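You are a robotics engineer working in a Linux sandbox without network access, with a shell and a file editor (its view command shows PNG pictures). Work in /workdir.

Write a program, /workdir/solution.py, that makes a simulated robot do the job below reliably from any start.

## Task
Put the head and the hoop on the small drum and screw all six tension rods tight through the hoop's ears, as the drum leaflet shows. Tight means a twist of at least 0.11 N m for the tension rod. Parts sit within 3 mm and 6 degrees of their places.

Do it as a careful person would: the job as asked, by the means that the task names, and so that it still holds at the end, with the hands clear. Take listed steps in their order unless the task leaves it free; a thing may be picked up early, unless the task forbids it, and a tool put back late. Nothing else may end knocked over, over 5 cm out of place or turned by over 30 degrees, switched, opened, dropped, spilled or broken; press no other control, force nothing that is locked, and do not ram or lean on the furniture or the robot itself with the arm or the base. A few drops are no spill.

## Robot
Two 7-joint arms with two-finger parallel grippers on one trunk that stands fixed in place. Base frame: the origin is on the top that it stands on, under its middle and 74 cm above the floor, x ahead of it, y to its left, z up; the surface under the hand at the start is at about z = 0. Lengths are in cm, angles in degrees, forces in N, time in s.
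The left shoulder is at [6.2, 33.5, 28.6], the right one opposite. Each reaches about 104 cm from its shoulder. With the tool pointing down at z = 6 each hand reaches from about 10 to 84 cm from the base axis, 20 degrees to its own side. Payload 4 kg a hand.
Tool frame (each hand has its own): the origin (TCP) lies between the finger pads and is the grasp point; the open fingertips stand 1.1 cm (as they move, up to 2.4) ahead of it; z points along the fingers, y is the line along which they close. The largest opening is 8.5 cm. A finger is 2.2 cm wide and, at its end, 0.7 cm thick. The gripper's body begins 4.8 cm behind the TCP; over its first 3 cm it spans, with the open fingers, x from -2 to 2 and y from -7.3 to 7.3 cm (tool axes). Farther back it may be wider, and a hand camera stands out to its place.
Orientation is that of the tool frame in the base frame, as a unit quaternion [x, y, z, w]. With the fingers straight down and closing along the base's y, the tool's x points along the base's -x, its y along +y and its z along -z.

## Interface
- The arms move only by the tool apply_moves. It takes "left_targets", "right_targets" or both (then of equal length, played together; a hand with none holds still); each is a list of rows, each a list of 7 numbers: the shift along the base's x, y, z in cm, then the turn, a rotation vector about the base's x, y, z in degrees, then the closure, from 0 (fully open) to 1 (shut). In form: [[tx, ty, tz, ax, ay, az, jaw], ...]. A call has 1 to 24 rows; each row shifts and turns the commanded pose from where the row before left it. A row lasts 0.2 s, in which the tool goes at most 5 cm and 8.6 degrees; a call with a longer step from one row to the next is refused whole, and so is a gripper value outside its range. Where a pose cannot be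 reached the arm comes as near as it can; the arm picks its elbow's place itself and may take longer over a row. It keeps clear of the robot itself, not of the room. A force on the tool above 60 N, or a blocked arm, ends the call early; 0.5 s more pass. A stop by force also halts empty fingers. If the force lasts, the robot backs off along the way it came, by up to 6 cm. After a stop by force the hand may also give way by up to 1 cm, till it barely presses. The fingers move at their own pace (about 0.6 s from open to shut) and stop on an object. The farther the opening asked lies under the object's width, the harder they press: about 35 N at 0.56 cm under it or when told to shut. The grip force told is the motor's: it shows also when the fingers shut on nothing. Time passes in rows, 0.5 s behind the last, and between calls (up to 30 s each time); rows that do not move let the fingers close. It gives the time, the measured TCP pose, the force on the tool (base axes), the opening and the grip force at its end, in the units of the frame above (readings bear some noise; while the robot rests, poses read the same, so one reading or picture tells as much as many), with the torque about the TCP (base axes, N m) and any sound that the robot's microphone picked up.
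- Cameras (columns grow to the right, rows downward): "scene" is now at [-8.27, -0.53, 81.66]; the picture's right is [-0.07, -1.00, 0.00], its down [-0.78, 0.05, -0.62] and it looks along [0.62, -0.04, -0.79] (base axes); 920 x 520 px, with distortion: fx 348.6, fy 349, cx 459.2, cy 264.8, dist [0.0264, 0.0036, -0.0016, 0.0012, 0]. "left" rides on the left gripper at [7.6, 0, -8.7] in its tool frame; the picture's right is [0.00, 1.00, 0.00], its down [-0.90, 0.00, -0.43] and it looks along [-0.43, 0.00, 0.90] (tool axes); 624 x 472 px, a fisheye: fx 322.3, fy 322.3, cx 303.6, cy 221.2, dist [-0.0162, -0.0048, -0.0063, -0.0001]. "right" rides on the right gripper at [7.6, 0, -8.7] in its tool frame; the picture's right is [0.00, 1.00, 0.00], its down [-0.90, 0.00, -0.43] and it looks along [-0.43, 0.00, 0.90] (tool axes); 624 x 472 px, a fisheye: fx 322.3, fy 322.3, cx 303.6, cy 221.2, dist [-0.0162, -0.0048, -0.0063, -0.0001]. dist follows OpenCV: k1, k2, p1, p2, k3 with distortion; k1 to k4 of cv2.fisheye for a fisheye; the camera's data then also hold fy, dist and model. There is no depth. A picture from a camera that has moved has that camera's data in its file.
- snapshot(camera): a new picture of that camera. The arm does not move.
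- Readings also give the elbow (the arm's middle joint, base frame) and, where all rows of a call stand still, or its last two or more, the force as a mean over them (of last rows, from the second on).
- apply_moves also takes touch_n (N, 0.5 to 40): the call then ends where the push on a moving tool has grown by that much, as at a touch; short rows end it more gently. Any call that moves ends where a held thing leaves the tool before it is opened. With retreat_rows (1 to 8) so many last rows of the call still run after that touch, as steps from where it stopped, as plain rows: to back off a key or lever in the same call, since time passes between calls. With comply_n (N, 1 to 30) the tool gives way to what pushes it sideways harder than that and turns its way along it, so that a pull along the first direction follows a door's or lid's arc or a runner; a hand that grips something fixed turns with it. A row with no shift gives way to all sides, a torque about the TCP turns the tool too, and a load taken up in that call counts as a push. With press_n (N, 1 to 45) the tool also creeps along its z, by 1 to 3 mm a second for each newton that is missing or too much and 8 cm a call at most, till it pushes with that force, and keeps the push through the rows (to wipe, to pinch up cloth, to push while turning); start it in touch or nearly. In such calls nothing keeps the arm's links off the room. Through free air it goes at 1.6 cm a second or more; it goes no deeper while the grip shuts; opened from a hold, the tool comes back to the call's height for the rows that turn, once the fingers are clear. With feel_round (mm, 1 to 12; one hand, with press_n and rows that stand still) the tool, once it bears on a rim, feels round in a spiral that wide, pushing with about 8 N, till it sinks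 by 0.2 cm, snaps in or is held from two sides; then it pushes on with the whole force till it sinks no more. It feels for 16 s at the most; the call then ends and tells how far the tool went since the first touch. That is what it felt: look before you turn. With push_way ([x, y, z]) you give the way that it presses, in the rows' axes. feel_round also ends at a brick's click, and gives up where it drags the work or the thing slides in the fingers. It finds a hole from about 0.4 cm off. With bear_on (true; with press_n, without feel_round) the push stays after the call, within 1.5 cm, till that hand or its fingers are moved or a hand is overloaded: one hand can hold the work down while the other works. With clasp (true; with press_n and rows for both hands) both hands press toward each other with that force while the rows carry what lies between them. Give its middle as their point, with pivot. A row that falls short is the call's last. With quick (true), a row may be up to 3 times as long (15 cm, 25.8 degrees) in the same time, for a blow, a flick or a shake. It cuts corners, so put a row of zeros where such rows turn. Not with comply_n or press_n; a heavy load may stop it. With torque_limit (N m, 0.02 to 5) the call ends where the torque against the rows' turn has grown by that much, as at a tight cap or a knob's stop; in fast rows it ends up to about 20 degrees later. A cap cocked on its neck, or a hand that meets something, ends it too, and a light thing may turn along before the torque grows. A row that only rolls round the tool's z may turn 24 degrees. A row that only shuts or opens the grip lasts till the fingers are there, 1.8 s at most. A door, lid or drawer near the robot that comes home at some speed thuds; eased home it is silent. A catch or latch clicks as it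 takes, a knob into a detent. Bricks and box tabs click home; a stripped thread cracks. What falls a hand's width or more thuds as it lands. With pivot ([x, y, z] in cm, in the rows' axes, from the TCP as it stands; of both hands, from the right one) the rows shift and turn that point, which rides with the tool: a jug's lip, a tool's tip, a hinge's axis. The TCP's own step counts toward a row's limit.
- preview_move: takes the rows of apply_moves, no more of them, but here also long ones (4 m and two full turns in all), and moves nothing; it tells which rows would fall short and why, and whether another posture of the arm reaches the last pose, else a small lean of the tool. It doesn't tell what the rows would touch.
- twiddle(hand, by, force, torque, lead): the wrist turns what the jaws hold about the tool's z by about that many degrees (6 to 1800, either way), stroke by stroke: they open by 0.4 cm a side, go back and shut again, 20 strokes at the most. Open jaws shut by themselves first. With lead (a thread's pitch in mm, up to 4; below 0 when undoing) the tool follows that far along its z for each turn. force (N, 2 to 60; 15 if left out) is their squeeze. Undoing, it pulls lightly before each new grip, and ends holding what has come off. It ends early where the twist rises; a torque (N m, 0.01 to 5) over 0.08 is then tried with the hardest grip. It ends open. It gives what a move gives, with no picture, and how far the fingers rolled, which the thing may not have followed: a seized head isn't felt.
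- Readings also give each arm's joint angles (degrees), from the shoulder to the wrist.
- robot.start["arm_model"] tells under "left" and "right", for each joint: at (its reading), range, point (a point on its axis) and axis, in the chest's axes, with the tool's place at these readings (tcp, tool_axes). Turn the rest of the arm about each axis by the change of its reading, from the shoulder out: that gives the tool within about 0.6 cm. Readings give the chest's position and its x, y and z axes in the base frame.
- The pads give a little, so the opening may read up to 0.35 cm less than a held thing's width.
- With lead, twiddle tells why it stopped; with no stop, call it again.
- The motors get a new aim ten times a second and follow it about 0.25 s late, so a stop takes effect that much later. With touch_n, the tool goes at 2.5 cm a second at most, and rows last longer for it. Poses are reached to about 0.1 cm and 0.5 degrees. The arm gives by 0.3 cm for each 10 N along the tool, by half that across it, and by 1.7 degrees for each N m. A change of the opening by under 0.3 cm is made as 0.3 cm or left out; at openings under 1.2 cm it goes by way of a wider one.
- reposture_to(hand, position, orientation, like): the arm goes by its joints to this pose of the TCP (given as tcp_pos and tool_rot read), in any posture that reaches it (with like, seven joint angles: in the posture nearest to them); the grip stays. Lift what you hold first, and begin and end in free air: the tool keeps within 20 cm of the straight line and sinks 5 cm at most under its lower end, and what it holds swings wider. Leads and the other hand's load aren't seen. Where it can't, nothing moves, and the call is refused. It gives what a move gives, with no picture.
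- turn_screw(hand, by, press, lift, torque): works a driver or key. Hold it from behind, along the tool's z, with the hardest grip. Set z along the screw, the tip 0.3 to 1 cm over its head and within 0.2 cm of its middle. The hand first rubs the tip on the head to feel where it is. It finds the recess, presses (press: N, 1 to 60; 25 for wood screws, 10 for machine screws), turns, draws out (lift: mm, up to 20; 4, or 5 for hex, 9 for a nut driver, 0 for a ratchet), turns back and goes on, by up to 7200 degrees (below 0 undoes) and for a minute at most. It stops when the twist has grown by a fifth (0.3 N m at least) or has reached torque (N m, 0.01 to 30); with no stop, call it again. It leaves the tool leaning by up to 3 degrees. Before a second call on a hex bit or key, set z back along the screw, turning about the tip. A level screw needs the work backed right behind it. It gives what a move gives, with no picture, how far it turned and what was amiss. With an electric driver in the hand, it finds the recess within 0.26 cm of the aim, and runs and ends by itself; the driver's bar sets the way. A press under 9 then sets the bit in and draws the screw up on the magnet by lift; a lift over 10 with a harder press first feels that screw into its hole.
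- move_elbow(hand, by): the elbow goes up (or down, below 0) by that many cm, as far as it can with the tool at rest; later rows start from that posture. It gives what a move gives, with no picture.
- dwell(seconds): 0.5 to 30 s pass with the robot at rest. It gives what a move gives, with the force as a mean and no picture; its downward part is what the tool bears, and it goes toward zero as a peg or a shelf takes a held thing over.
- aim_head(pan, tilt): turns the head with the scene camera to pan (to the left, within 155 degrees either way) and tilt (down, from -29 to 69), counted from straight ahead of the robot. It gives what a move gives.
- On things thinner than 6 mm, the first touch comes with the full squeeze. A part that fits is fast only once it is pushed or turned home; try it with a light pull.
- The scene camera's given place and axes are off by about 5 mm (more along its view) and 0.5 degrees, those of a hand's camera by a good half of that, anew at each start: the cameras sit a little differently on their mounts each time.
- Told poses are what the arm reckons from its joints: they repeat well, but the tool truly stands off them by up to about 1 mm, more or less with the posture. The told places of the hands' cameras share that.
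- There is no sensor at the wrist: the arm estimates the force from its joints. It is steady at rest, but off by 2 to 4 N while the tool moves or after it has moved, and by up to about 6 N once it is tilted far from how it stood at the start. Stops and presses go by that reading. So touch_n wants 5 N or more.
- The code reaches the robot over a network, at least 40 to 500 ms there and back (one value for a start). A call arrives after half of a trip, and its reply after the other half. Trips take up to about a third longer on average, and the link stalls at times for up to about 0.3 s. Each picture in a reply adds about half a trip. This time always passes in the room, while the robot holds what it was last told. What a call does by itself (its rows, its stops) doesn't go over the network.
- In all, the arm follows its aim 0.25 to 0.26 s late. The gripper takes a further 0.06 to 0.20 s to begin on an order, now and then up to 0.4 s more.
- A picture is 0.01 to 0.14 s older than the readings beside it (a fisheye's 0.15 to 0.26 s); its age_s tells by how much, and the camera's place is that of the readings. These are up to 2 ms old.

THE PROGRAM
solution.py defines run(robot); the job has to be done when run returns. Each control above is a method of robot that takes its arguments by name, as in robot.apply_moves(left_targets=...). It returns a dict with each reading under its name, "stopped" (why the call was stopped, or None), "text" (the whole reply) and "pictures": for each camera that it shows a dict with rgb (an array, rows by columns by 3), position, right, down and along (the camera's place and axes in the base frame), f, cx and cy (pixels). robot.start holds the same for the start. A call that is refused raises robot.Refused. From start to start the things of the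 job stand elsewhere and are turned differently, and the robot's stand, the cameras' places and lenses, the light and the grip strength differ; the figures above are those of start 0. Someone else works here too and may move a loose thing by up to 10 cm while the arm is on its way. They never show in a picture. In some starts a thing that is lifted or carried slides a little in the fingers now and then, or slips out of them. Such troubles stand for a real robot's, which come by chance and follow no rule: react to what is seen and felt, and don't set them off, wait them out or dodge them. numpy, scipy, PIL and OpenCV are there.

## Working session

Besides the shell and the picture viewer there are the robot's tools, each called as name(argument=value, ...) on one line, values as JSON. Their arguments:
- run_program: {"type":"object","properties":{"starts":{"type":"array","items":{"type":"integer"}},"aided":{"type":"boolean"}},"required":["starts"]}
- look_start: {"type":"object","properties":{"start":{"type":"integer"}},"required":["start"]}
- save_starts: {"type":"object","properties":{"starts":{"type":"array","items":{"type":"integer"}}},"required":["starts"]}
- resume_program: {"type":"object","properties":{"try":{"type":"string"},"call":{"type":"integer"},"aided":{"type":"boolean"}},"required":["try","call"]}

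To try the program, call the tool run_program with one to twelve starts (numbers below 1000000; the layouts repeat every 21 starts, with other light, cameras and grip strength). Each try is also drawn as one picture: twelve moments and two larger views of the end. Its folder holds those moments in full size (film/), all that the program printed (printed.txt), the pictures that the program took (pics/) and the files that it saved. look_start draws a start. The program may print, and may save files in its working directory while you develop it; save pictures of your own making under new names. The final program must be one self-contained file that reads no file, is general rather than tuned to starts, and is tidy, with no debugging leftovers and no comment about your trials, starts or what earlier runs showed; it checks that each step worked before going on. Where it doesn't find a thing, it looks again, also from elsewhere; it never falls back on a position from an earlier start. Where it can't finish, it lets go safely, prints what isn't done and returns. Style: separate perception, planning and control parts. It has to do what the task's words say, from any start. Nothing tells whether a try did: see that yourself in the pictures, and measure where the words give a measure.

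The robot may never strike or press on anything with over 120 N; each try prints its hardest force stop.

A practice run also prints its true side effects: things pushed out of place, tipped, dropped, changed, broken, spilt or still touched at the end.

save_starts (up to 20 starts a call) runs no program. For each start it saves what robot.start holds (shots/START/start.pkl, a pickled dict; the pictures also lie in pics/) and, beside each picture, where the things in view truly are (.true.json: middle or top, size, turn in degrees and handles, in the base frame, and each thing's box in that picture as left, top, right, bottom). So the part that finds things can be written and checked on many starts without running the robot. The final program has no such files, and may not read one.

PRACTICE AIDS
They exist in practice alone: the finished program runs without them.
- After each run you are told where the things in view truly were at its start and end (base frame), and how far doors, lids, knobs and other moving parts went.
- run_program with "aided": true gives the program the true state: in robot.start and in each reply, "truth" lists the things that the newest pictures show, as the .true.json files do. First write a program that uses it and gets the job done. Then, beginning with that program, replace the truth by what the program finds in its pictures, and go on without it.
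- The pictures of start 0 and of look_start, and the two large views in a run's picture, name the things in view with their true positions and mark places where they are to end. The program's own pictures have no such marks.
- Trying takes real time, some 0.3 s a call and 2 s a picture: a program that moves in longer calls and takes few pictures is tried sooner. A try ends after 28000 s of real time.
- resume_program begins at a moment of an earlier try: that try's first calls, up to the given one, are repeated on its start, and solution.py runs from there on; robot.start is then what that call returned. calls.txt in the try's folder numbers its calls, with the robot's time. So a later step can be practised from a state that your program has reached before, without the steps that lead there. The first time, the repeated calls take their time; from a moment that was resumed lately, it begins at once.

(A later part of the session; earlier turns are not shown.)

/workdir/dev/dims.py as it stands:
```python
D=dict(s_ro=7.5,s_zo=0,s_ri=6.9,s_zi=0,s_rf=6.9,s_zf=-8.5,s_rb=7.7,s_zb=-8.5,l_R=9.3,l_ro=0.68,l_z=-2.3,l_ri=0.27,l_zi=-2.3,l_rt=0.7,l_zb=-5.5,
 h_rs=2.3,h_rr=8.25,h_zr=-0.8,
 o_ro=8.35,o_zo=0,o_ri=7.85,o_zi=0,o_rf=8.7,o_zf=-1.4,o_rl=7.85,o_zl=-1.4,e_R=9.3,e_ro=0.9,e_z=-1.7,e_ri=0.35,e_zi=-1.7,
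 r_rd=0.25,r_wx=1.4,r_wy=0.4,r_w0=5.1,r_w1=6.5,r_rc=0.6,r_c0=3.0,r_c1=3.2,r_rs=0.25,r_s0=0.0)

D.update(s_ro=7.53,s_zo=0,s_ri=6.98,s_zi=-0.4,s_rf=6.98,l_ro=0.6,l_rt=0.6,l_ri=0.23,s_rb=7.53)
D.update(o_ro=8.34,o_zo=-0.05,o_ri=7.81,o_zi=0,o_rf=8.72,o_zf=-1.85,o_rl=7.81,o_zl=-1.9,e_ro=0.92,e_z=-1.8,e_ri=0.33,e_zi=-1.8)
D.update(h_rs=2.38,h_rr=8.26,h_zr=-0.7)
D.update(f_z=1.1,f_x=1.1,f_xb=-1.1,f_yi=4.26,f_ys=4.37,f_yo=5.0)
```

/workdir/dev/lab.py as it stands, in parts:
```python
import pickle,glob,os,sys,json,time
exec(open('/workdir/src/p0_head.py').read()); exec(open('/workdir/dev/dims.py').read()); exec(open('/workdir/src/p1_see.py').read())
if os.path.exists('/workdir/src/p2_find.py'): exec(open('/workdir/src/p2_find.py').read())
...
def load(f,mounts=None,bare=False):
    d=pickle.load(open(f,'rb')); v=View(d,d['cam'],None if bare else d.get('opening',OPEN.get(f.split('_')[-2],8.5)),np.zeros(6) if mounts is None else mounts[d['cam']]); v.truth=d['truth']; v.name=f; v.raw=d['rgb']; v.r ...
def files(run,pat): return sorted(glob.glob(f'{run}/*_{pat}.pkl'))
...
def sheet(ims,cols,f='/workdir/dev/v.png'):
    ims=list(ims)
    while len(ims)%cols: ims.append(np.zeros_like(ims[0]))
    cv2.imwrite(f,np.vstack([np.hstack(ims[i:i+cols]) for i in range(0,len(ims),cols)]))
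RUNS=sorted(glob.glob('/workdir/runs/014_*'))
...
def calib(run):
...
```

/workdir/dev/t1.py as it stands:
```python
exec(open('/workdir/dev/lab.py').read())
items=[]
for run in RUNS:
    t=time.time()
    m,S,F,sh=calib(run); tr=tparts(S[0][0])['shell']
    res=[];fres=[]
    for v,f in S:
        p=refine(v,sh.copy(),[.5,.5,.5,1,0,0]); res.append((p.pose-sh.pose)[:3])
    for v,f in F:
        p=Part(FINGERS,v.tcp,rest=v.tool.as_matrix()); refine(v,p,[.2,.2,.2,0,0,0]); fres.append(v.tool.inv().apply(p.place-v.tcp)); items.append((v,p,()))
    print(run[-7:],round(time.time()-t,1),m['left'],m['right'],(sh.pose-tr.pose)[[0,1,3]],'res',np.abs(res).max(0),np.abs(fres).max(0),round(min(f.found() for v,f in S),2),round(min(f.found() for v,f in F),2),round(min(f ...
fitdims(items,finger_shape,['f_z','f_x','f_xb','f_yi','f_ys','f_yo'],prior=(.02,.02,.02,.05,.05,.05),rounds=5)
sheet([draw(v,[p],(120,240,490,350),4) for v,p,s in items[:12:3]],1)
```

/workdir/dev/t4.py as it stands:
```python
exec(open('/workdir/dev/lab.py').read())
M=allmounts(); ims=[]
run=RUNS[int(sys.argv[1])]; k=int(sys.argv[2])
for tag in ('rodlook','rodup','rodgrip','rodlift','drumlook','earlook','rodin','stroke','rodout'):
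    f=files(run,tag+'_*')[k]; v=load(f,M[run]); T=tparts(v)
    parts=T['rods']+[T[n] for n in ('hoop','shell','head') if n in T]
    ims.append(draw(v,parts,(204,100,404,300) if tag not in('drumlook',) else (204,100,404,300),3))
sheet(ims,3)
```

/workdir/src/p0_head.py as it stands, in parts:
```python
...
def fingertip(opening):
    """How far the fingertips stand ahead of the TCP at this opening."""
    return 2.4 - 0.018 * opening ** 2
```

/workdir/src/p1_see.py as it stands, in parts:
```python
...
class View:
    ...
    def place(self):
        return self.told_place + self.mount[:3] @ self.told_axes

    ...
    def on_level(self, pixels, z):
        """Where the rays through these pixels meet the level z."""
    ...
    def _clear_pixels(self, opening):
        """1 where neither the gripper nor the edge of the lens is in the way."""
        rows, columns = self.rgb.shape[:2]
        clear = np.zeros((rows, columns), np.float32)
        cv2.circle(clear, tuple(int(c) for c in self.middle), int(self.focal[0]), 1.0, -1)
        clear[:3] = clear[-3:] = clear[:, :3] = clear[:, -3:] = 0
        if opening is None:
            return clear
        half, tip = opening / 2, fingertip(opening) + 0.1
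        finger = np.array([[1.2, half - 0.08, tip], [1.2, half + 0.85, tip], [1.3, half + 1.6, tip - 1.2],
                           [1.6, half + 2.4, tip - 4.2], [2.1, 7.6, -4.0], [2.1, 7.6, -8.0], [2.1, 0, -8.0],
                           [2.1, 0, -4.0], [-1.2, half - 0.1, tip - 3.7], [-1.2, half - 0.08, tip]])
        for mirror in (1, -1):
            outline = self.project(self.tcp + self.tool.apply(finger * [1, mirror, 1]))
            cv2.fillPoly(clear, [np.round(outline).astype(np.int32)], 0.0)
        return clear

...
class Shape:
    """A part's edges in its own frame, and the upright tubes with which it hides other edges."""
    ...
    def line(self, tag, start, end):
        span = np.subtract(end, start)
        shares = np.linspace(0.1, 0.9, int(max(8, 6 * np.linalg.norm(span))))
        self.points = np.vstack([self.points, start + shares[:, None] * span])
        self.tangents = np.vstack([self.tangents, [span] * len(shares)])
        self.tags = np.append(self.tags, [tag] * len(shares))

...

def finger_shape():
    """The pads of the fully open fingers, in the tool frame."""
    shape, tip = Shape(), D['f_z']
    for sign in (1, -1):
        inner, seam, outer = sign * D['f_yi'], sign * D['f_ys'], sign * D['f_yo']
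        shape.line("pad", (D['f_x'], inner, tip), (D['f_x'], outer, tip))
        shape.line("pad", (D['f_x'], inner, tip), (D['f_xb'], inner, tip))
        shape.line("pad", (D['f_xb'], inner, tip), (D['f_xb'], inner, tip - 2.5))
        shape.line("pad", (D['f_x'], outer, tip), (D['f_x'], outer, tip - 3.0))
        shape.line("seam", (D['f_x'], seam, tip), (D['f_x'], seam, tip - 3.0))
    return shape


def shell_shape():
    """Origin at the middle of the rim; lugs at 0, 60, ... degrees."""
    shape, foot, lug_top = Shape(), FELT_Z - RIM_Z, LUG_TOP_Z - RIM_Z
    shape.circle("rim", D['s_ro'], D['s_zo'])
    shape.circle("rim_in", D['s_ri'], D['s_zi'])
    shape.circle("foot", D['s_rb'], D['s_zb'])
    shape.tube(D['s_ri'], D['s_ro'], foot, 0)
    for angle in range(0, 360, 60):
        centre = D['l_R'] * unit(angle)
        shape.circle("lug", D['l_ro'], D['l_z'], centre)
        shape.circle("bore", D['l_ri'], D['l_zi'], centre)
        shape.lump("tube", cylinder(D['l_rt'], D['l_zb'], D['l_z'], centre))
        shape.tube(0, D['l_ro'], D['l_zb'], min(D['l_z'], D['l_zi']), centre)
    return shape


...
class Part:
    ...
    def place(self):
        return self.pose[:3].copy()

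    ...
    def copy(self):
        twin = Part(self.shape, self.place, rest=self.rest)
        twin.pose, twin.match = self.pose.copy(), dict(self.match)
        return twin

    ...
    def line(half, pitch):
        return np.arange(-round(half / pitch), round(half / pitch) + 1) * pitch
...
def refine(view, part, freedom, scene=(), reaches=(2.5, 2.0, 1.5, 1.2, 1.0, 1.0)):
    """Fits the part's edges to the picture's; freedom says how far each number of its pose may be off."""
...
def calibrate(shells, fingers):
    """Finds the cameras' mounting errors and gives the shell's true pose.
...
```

View /workdir/dev/v.png

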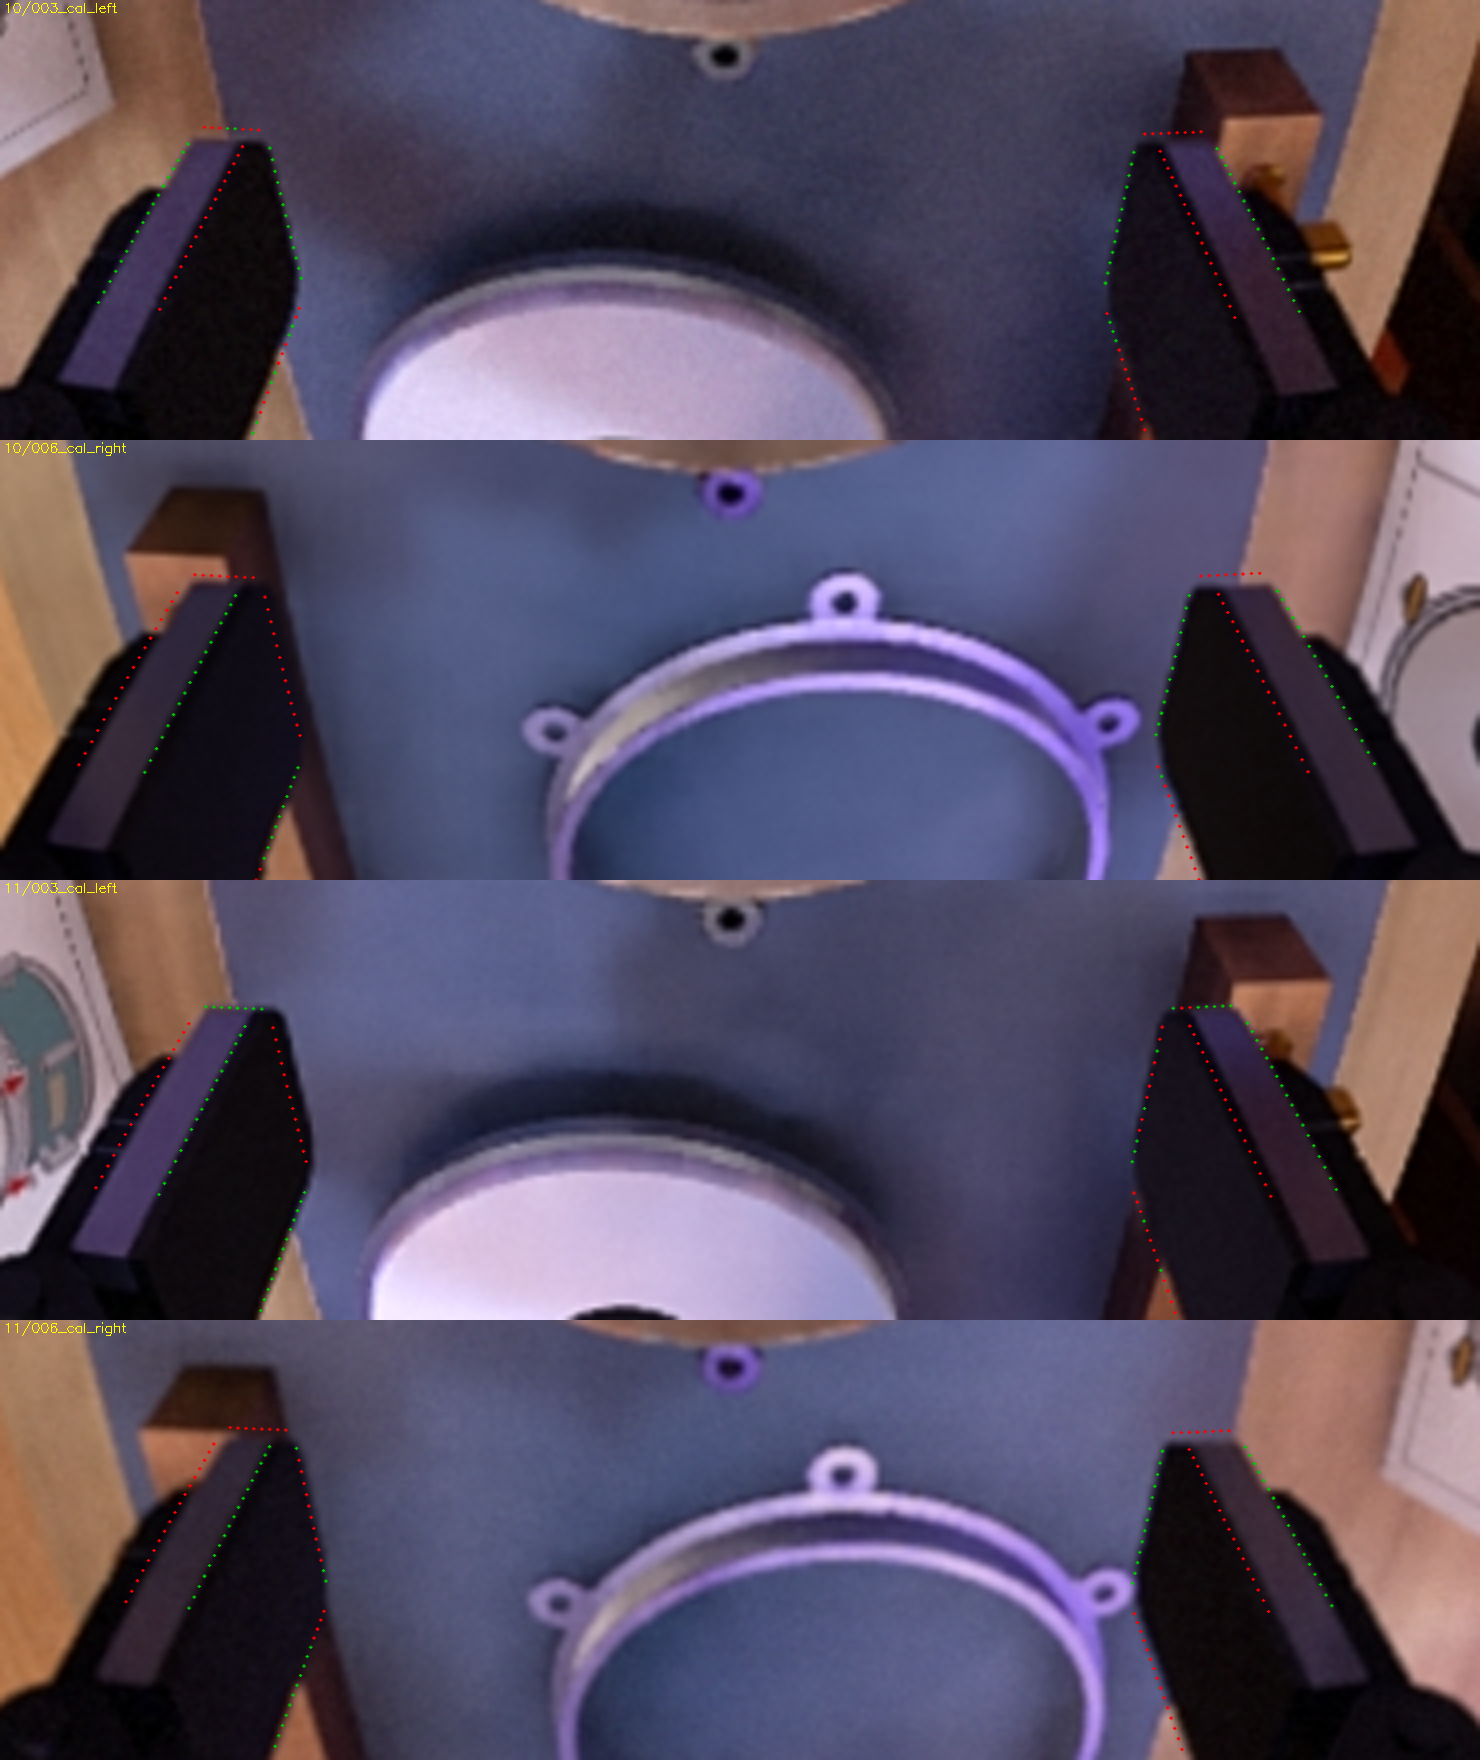

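```bash
cd /workdir; python3 - <<'E'
s=open('src/p1_see.py').read()
i=s.index('def finger_shape'); j=s.index('def shell_shape')
s=s[:i]+'''def finger_shape():
    """The pads of the fully open fingers, in the tool frame."""
    shape = Shape()
    for mirror in (1, -1):
        outer, seam, inner, back, outer_base, seam_base, back_base = np.array([
            [D['f_x'], D['f_yo'], D['f_z']], [D['f_x'], D['f_ys'], D['f_z']], [D['f_xi'], D['f_yi'], D['f_z']], [D['f_xb'], D['f_yb'], D['f_z']],
            [D['f_x'], D['f_yo2'], -2.0], [D['f_x'], D['f_ys2'], -2.0], [D['f_xb'], D['f_yb2'], -1.5]]) * [1, mirror, 1]
        for start, end in ((outer, seam), (inner, back), (back, back_base), (outer, outer_base), (seam, seam_base)):
            shape.line("pad", start, end)
    return shape


'''+s[j:]
open('src/p1_see.py','w').write(s)
E
cat > dev/t6.py <<'E'
exec(open('/workdir/dev/lab.py').read())
run=RUNS[0]
v=load(files(run,'cal_*')[0],{'left':np.array([0.45,-0.15,-0.2,0,0,0])},bare=True)
P={'outer':(127.6,274.9),'seam':(116.4,275.1),'inner':(108.4,275.7),'back':(100.5,311.7),'ob':(159.8,336.3),'sb':(145.6,337.6)}
for k,(u,r) in P.items():
    for z in ((1.1,) if len(k)>2 else (-2.2,-2.65)):
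        print(k,z,[v.tool.inv().apply(v.on_level(np.array([295.6+s*u,r]),v.tcp[2]-z)-v.tcp) for s in (1,-1)])
E
cat >> dev/dims.py <<'E'
D.update(f_xi=1.1,f_yb=4.26,f_yo2=5,f_ys2=4.4,f_yb2=4.26)
E
python3 dev/t6.py
```

```text
outer 1.1 [array([0.74, 5.18, 1.1 ]), array([ 0.69, -5.01,  1.11])]
seam 1.1 [array([0.76, 4.69, 1.1 ]), array([ 0.71, -4.5 ,  1.11])]
inner 1.1 [array([0.74, 4.36, 1.1 ]), array([ 0.7 , -4.15,  1.11])]
back 1.1 [array([-1.12,  4.34,  1.09]), array([-1.19, -4.19,  1.1 ])]
ob -2.2 [array([ 0.55,  5.36, -2.2 ]), array([ 0.42, -5.13, -2.19])]
ob -2.65 [array([ 1.04,  5.03, -2.65]), array([ 0.92, -4.76, -2.64])]
sb -2.2 [array([ 0.57,  4.82, -2.2 ]), array([ 0.45, -4.56, -2.19])]
sb -2.65 [array([ 1.06,  4.53, -2.65]), array([ 0.95, -4.22, -2.64])]
```

```bash
cd /workdir; python3 - <<'E'
s=open('src/p1_see.py').read()
s=s.replace("[D['f_x'], D['f_yo2'], -2.0], [D['f_x'], D['f_ys2'], -2.0], [D['f_xb'], D['f_yb2'], -1.5]]","[1.0, D['f_yo2'], -2.6], [1.0, D['f_ys2'], -2.6], [-1.1, D['f_yb2'], -1.5]]")
open('src/p1_see.py','w').write(s)
E
cat >> dev/dims.py <<'E'
D.update(f_z=1.1,f_x=0.72,f_xi=0.72,f_xb=-1.15,f_yo=5.1,f_ys=4.6,f_yi=4.26,f_yb=4.26,f_yo2=4.9,f_ys2=4.38,f_yb2=4.15)
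E
sed -i "s/\['f_z','f_x','f_xb','f_yi','f_ys','f_yo'\],prior=(.02,.02,.02,.05,.05,.05)/['f_x','f_yi','f_yb','f_ys','f_yo','f_yo2','f_ys2','f_yb2'],prior=(.05,.05,.05,.2,.05,.05)/" dev/t1.py
python3 dev/t1.py
```

```text
start10 3.0 [ 0.3  -0.08 -0.25 -0.3  -0.29  0.01] [-0.03  0.03  0.48 -0.43 -0.31  0.15] [ 0.07 -0.03  0.19] res [0.1  0.06 0.07] [0.   0.   0.01] 0.93 0.89 0.79
start11 3.2 [ 0.14  0.06 -0.11 -0.28 -0.06 -0.  ] [ 0.01  0.08 -0.33 -0.18 -0.19  0.03] [-0.01  0.03  0.09] res [0.03 0.07 0.09] [0.   0.   0.02] 0.91 0.87 0.78
start12 3.1 [ 0.21  0.02  0.65 -0.14 -0.14 -0.14] [-0.09  0.15  0.2  -0.31 -0.56  0.01] [0.06 0.02 0.18] res [0.05 0.11 0.05] [0.   0.   0.01] 0.91 0.88 0.9
start13 2.7 [ 0.01  0.2  -0.15 -0.44 -0.18 -0.  ] [-0.16  0.03  0.65 -0.37  0.01  0.03] [0.08 0.07 0.06] res [0.07 0.1  0.14] [0.   0.   0.01] 0.92 0.9 0.77
start14 4.2 [-0.04  0.21  0.04 -0.36 -0.35 -0.14] [-0.25  0.52 -0.05 -0.4  -0.39 -0.19] [ 0.02 -0.    0.04] res [0.06 0.05 0.14] [0.   0.   0.01] 0.92 0.92 0.85
start15 3.2 [ 0.06  0.23  0.87 -0.36 -0.11 -0.11] [-0.06 -0.04 -0.06 -0.36 -0.26 -0.  ] [ 0.01  0.03 -0.05] res [0.06 0.08 0.16] [0.   0.   0.01] 0.94 0.87 0.96
start17 3.0 [-0.39  0.49  0.62 -0.41  0.03 -0.2 ] [ 0.23 -0.16  0.5  -0.17 -0.26  0.43] [ 0.01  0.03 -0.14] res [0.07 0.07 0.05] [0.   0.01 0.02] 0.9 0.84 0.88
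_start3 2.9 [ 0.01  0.14 -0.11 -0.41 -0.01 -0.29] [-0.11  0.21  0.84 -0.24  0.14 -0.03] [-0.01  0.1   0.06] res [0.07 0.08 0.07] [0.   0.   0.02] 0.93 0.86 0.87
_start5 2.7 [-0.12  0.16  0.16 -0.48 -0.22 -0.13] [-0.23 -0.03  0.08 -0.5   0.25 -0.02] [ 0.05  0.04 -0.01] res [0.06 0.08 0.07] [0.   0.   0.02] 0.92 0.85 0.88
_start7 2.5 [ 0.16  0.21  0.05 -0.12 -0.28  0.19] [-0.27  0.16 -0.42 -0.23  0.19  0.04] [ 0.03 -0.02 -0.09] res [0.07 0.13 0.09] [0.   0.   0.02] 0.9 0.88 0.84
_start8 2.4 [ 0.1   0.42  0.04 -0.38  0.1   0.41] [ 0.06 -0.09  0.23 -0.64  0.03  0.04] [ 0.01  0.04 -0.02] res [0.08 0.14 0.11] [0.   0.   0.01] 0.91 0.89 0.92
_start9 2.6 [ 0.1   0.52 -0.15 -0.53 -0.13  0.2 ] [ 0.07  0.34  0.91 -0.49 -0.22  0.01] [ 0.03 -0.02 -0.03] res [0.08 0.09 0.07] [0.   0.   0.01] 0.71 0.94 0.81
{'f_x': 0.741, 'f_yi': 4.268, 'f_yb': 4.259, 'f_ys': 4.58, 'f_yo': 5.101, 'f_yo2': 4.895, 'f_ys2': 4.384, 'f_yb2': 4.197}
{'f_x': 0.741, 'f_yi': 4.268, 'f_yb': 4.259, 'f_ys': 4.58, 'f_yo': 5.101, 'f_yo2': 4.895, 'f_ys2': 4.384, 'f_yb2': 4.198}
  pad 11232 found 0.97 mad 0.13 contrast 34.0
 pose offsets mean [-0.    0.    0.01 -0.01 -0.    0.  ] std [0.   0.   0.   0.02 0.   0.  ]
```

View /workdir/dev/v.png

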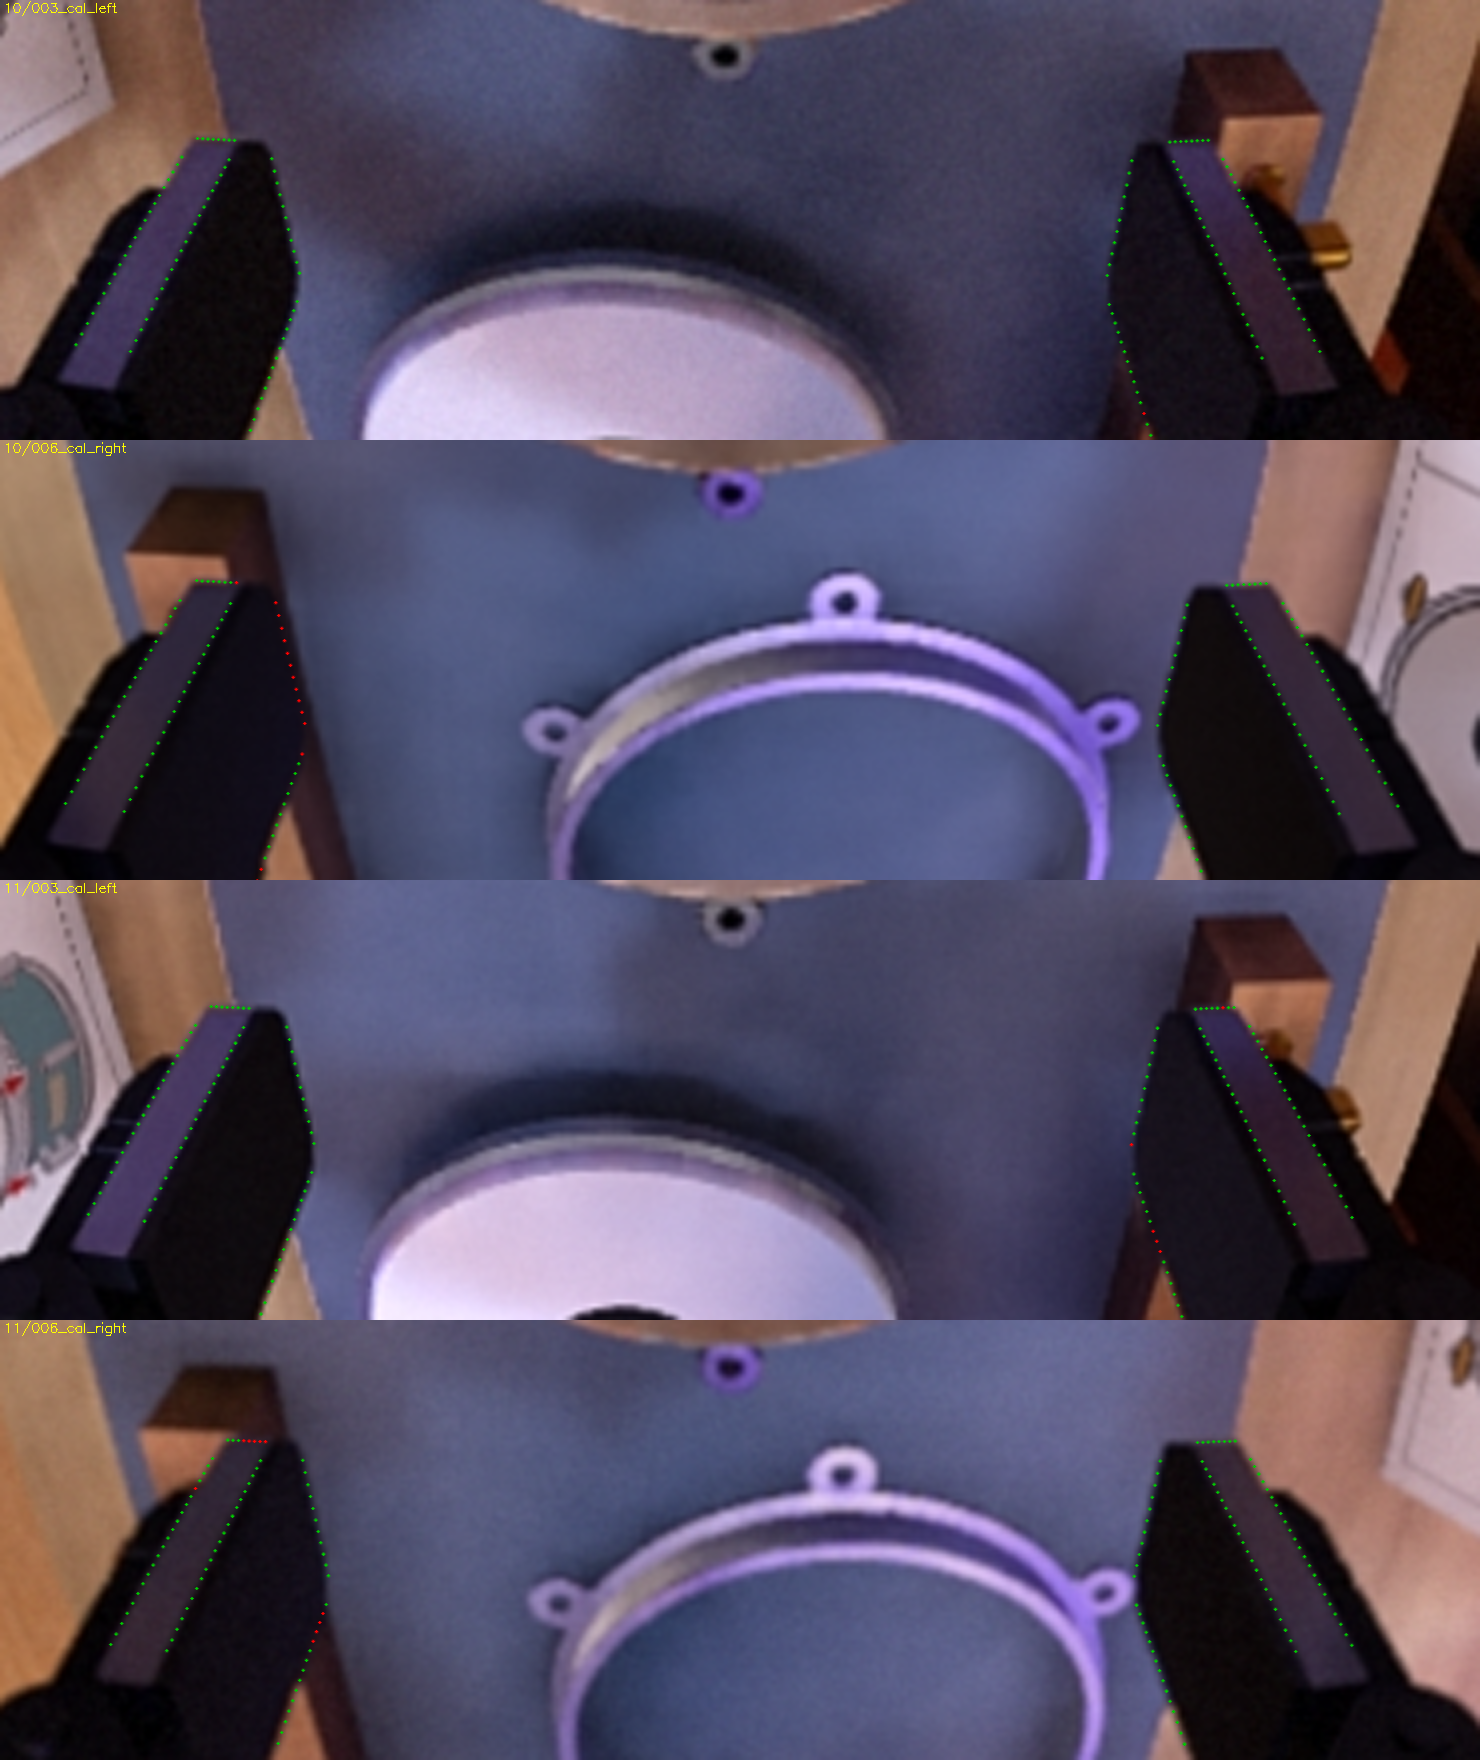

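```bash
cd /workdir; cat >> dev/dims.py <<'E'
D.update(f_x=0.74,f_yi=4.27,f_yb=4.26,f_ys=4.58,f_yo=5.10,f_yo2=4.895,f_ys2=4.385,f_yb2=4.2)
E
cat > dev/t7.py <<'E'
exec(open('/workdir/dev/lab.py').read())
data=[]
for run in RUNS:
    m,S,F,sh=calib(run)
    data.append((m,S,F,[f.pose.copy() for v,f in S+F],{h:m[h].copy() for h in m}))
# poses were fitted with zero mounts
def trial(off):
    ms=[];res=[]
    for m,S,F,_,_ in data:
        for h in m: m[h][:]=0
        keep=[v.tcp.copy() for v,f in F]
        for v,f in F: v.tcp=v.tcp+v.tool.apply(off)
        sh=calibrate(S,F)
        for (v,f),k in zip(F,keep): v.tcp=k
        ms+=[m[h].copy() for h in m]
        for v,f in S:
            p=refine(v,sh.copy(),[.5,.5,.5,1,0,0],reaches=(2.5,1.5,1)); res.append(np.r_[v.tool.inv().apply(p.place-sh.place),v.place[2]])
    res=np.array(res)
    print(off,'mean',np.mean(ms,0),'std',np.std(ms,0),'res',res[:,:3].std(0).round(3).tolist(),'mean',res[:,:3].mean(0).round(3).tolist(),'slope',np.polyfit(res[:,3],res[:,0],1)[0].round(4))
for off in ([0,0,0],[.1,0,0],[.2,0,0],[.1,0,-.1],[.2,0,-.1],[.2,0,-.2]): trial(np.array(off,float))
E
python3 dev/t7.py
```

```text
[0. 0. 0.] mean [-0.02  0.15  0.19 -0.35 -0.15  0.03] std [0.17 0.19 0.39 0.13 0.19 0.17] res [0.052, 0.041, 0.056] mean [-0.006, -0.002, 0.02] slope 0.0054
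[0.1 0.  0. ] mean [-0.02  0.01  0.17 -0.05 -0.15  0.03] std [0.17 0.19 0.39 0.13 0.19 0.17] res [0.048, 0.041, 0.056] mean [0.001, -0.002, 0.025] slope 0.0015
[0.2 0.  0. ] mean [-0.02 -0.14  0.14  0.25 -0.15  0.04] std [0.17 0.19 0.39 0.13 0.19 0.17] res [0.048, 0.041, 0.056] mean [0.008, -0.002, 0.029] slope -0.0024
[ 0.1  0.  -0.1] mean [-0.02  0.06  0.08 -0.09 -0.15  0.03] std [0.17 0.19 0.39 0.13 0.2  0.17] res [0.049, 0.041, 0.055] mean [0.013, -0.002, -0.071] slope 0.0021
[ 0.2  0.  -0.1] mean [-0.02 -0.09  0.05  0.2  -0.15  0.03] std [0.17 0.19 0.39 0.13 0.2  0.17] res [0.048, 0.041, 0.056] mean [0.021, -0.002, -0.067] slope -0.0018
[ 0.2  0.  -0.2] mean [-0.02 -0.03 -0.04  0.16 -0.15  0.03] std [0.17 0.19 0.39 0.13 0.2  0.17] res [0.048, 0.041, 0.055] mean [0.033, -0.003, -0.163] slope -0.0011
```

```bash
cd /workdir; python3 - <<'E'
s=open('src/p1_see.py').read()
i=s.index('def finger_shape'); j=s.index('def shell_shape')
s=s[:i]+'''def finger_shape():
    """The pads of the fully open fingers, in the tool frame."""
    shape = Shape()
    corners = np.array([[0.855, 5.10, 1.08], [0.855, 4.58, 1.08], [0.835, 4.27, 1.08], [-1.035, 4.26, 1.08],
                        [1.115, 4.895, -2.62], [1.115, 4.385, -2.62], [-0.985, 4.2, -1.52]])
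    for mirror in (1, -1):
        for start, end in ((0, 1), (2, 3), (0, 4), (1, 5), (3, 6)):
            shape.line("pad", corners[start] * [1, mirror, 1], corners[end] * [1, mirror, 1])
    return shape


'''+s[j:]
s=s.replace('''finger = np.array([[1.2, half - 0.08, tip], [1.2, half + 0.85, tip],''','''finger = np.array([[0.95, half - 0.05, tip], [0.95, half + 0.95, tip],''').replace('[-1.2, half - 0.1, tip - 3.7], [-1.2, half - 0.08, tip]]','[-1.1, half - 0.15, tip - 3.7], [-1.1, half - 0.05, tip]]').replace("fingertip(opening) + 0.1","fingertip(opening) + 0.05")
open('src/p1_see.py','w').write(s)
E
rm -f dev/mounts.pkl; python3 dev/t4.py 0 0
```

```text
(no output)
```

View /workdir/dev/v.png

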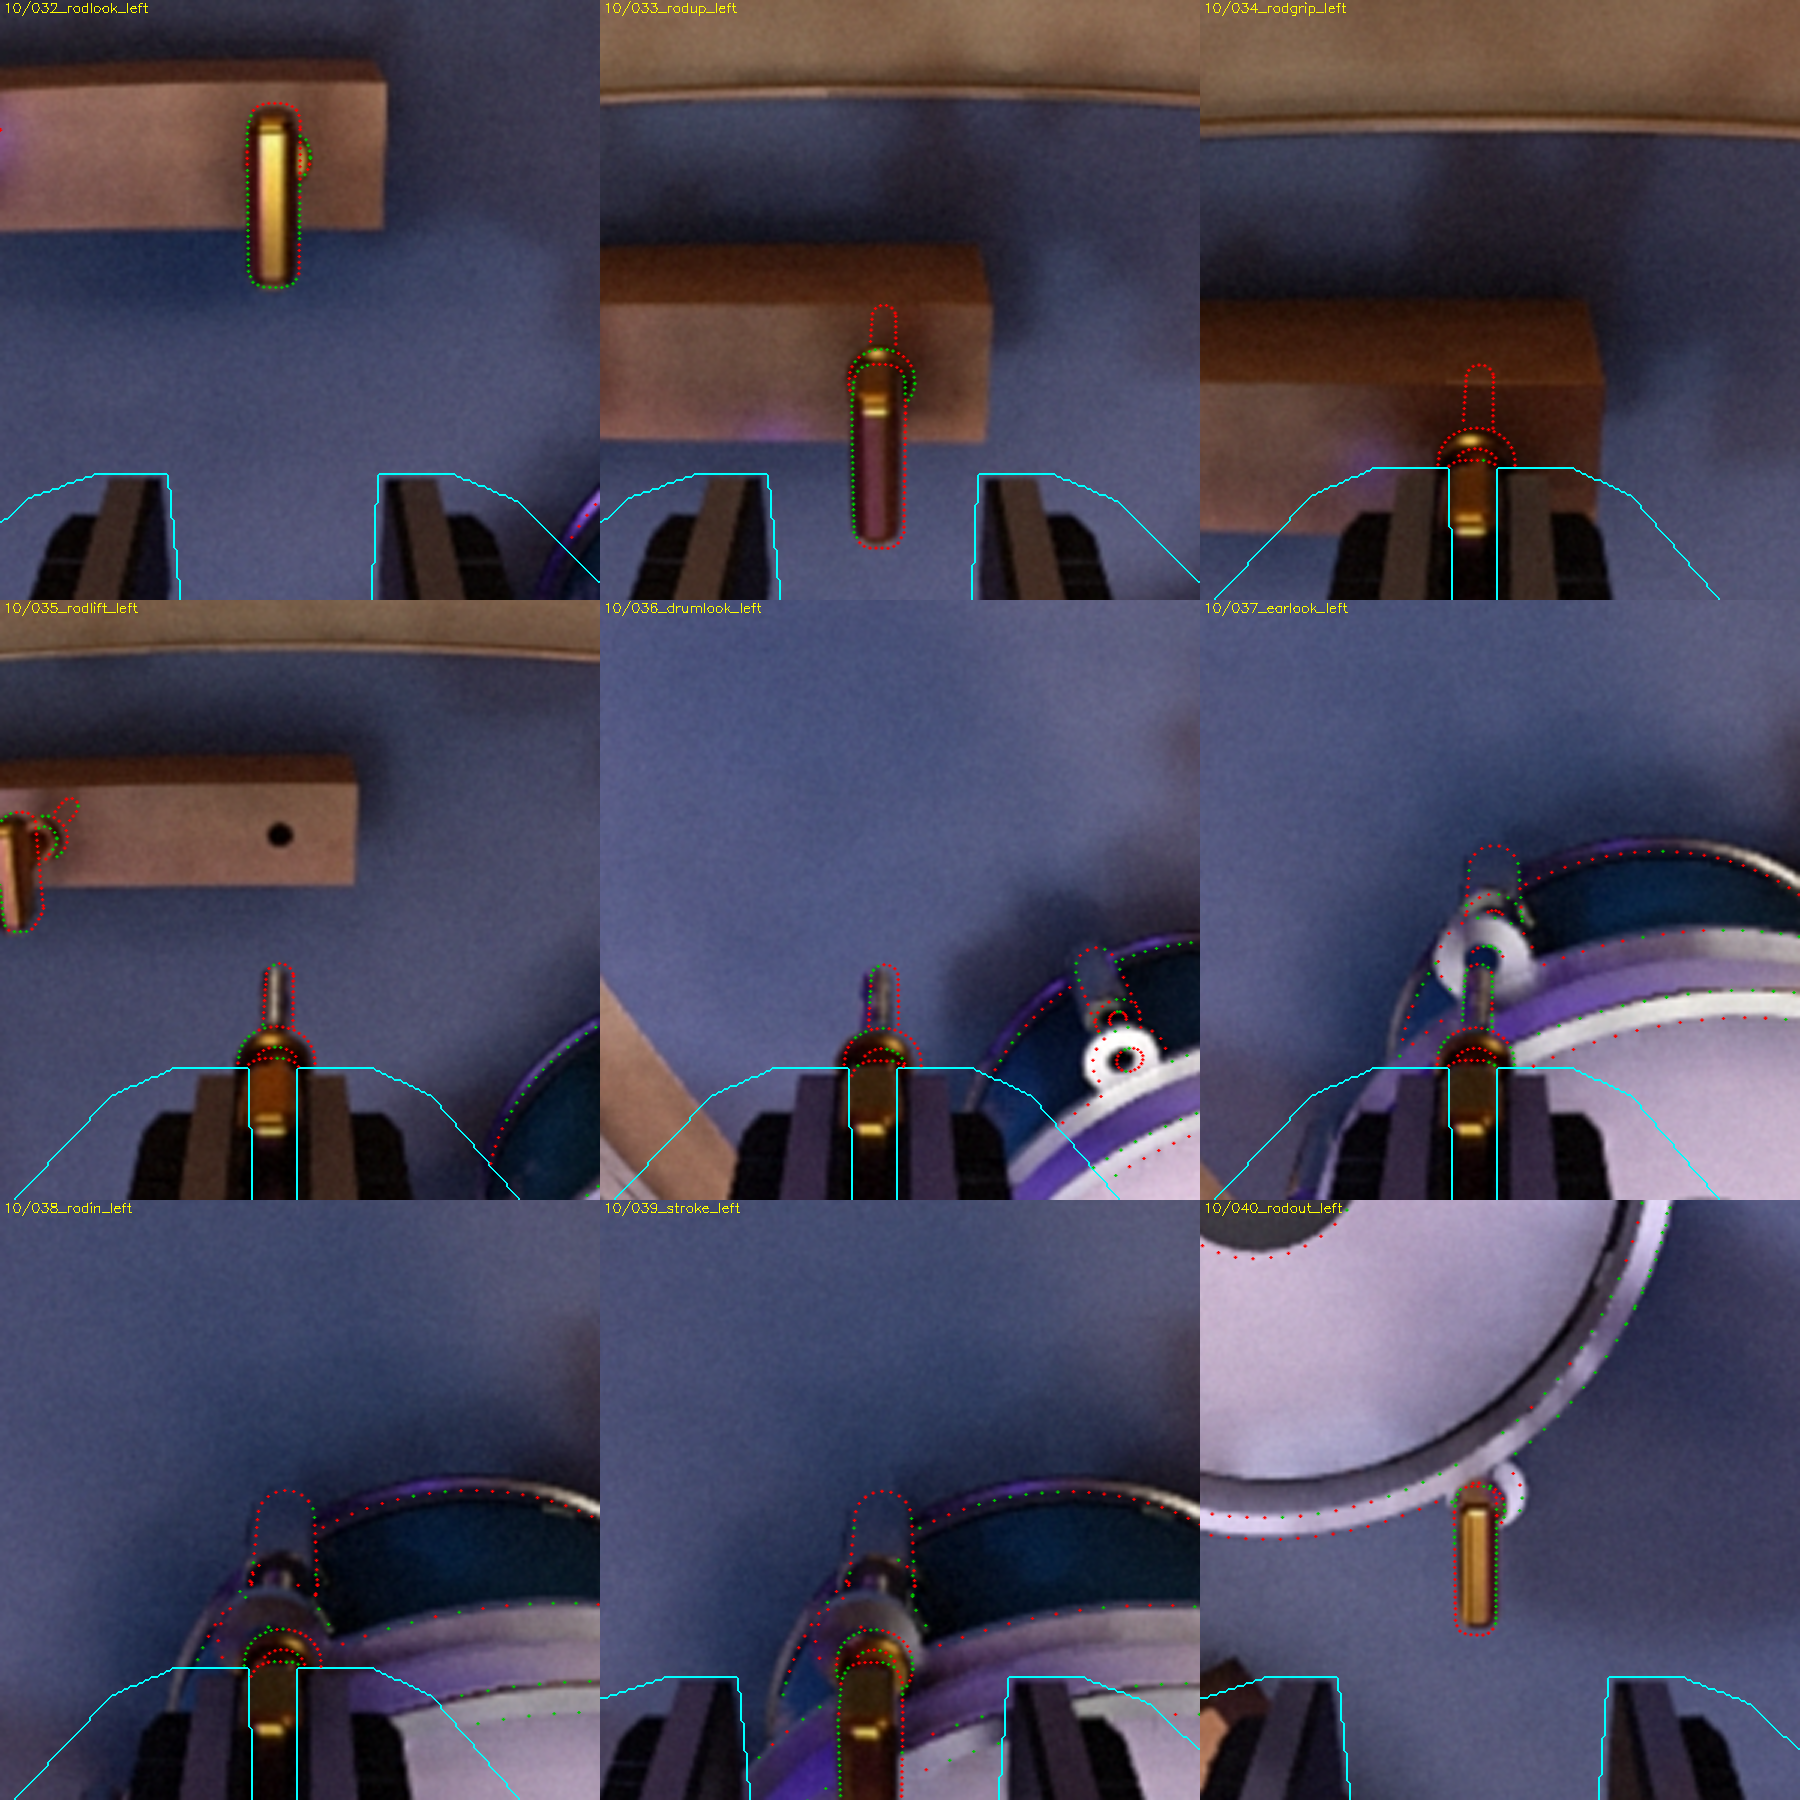

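```bash
cd /workdir; cat > dev/t8.py <<'E'
exec(open('/workdir/dev/lab.py').read())
ims=[]
def brass(rgb):
    r,g,b=rgb.transpose(2,0,1); return (g-b-0.0*(r-g))/(r+30)
for run in RUNS[:6]:
  for f in files(run,'rack_*')[:2]:
    v=load(f); a=v.raw[0:110,100:500,::-1]; B=brass(v.rgb)[0:110,100:500]
    m=cv2.applyColorMap(np.clip(B*400,0,255).astype(np.uint8),cv2.COLORMAP_JET)
    ims.append(cv2.resize(np.vstack([a,m]),None,fx=1.5,fy=1.5))
sheet(ims,3)
E
python3 dev/t8.py
```

```text
(no output)
```

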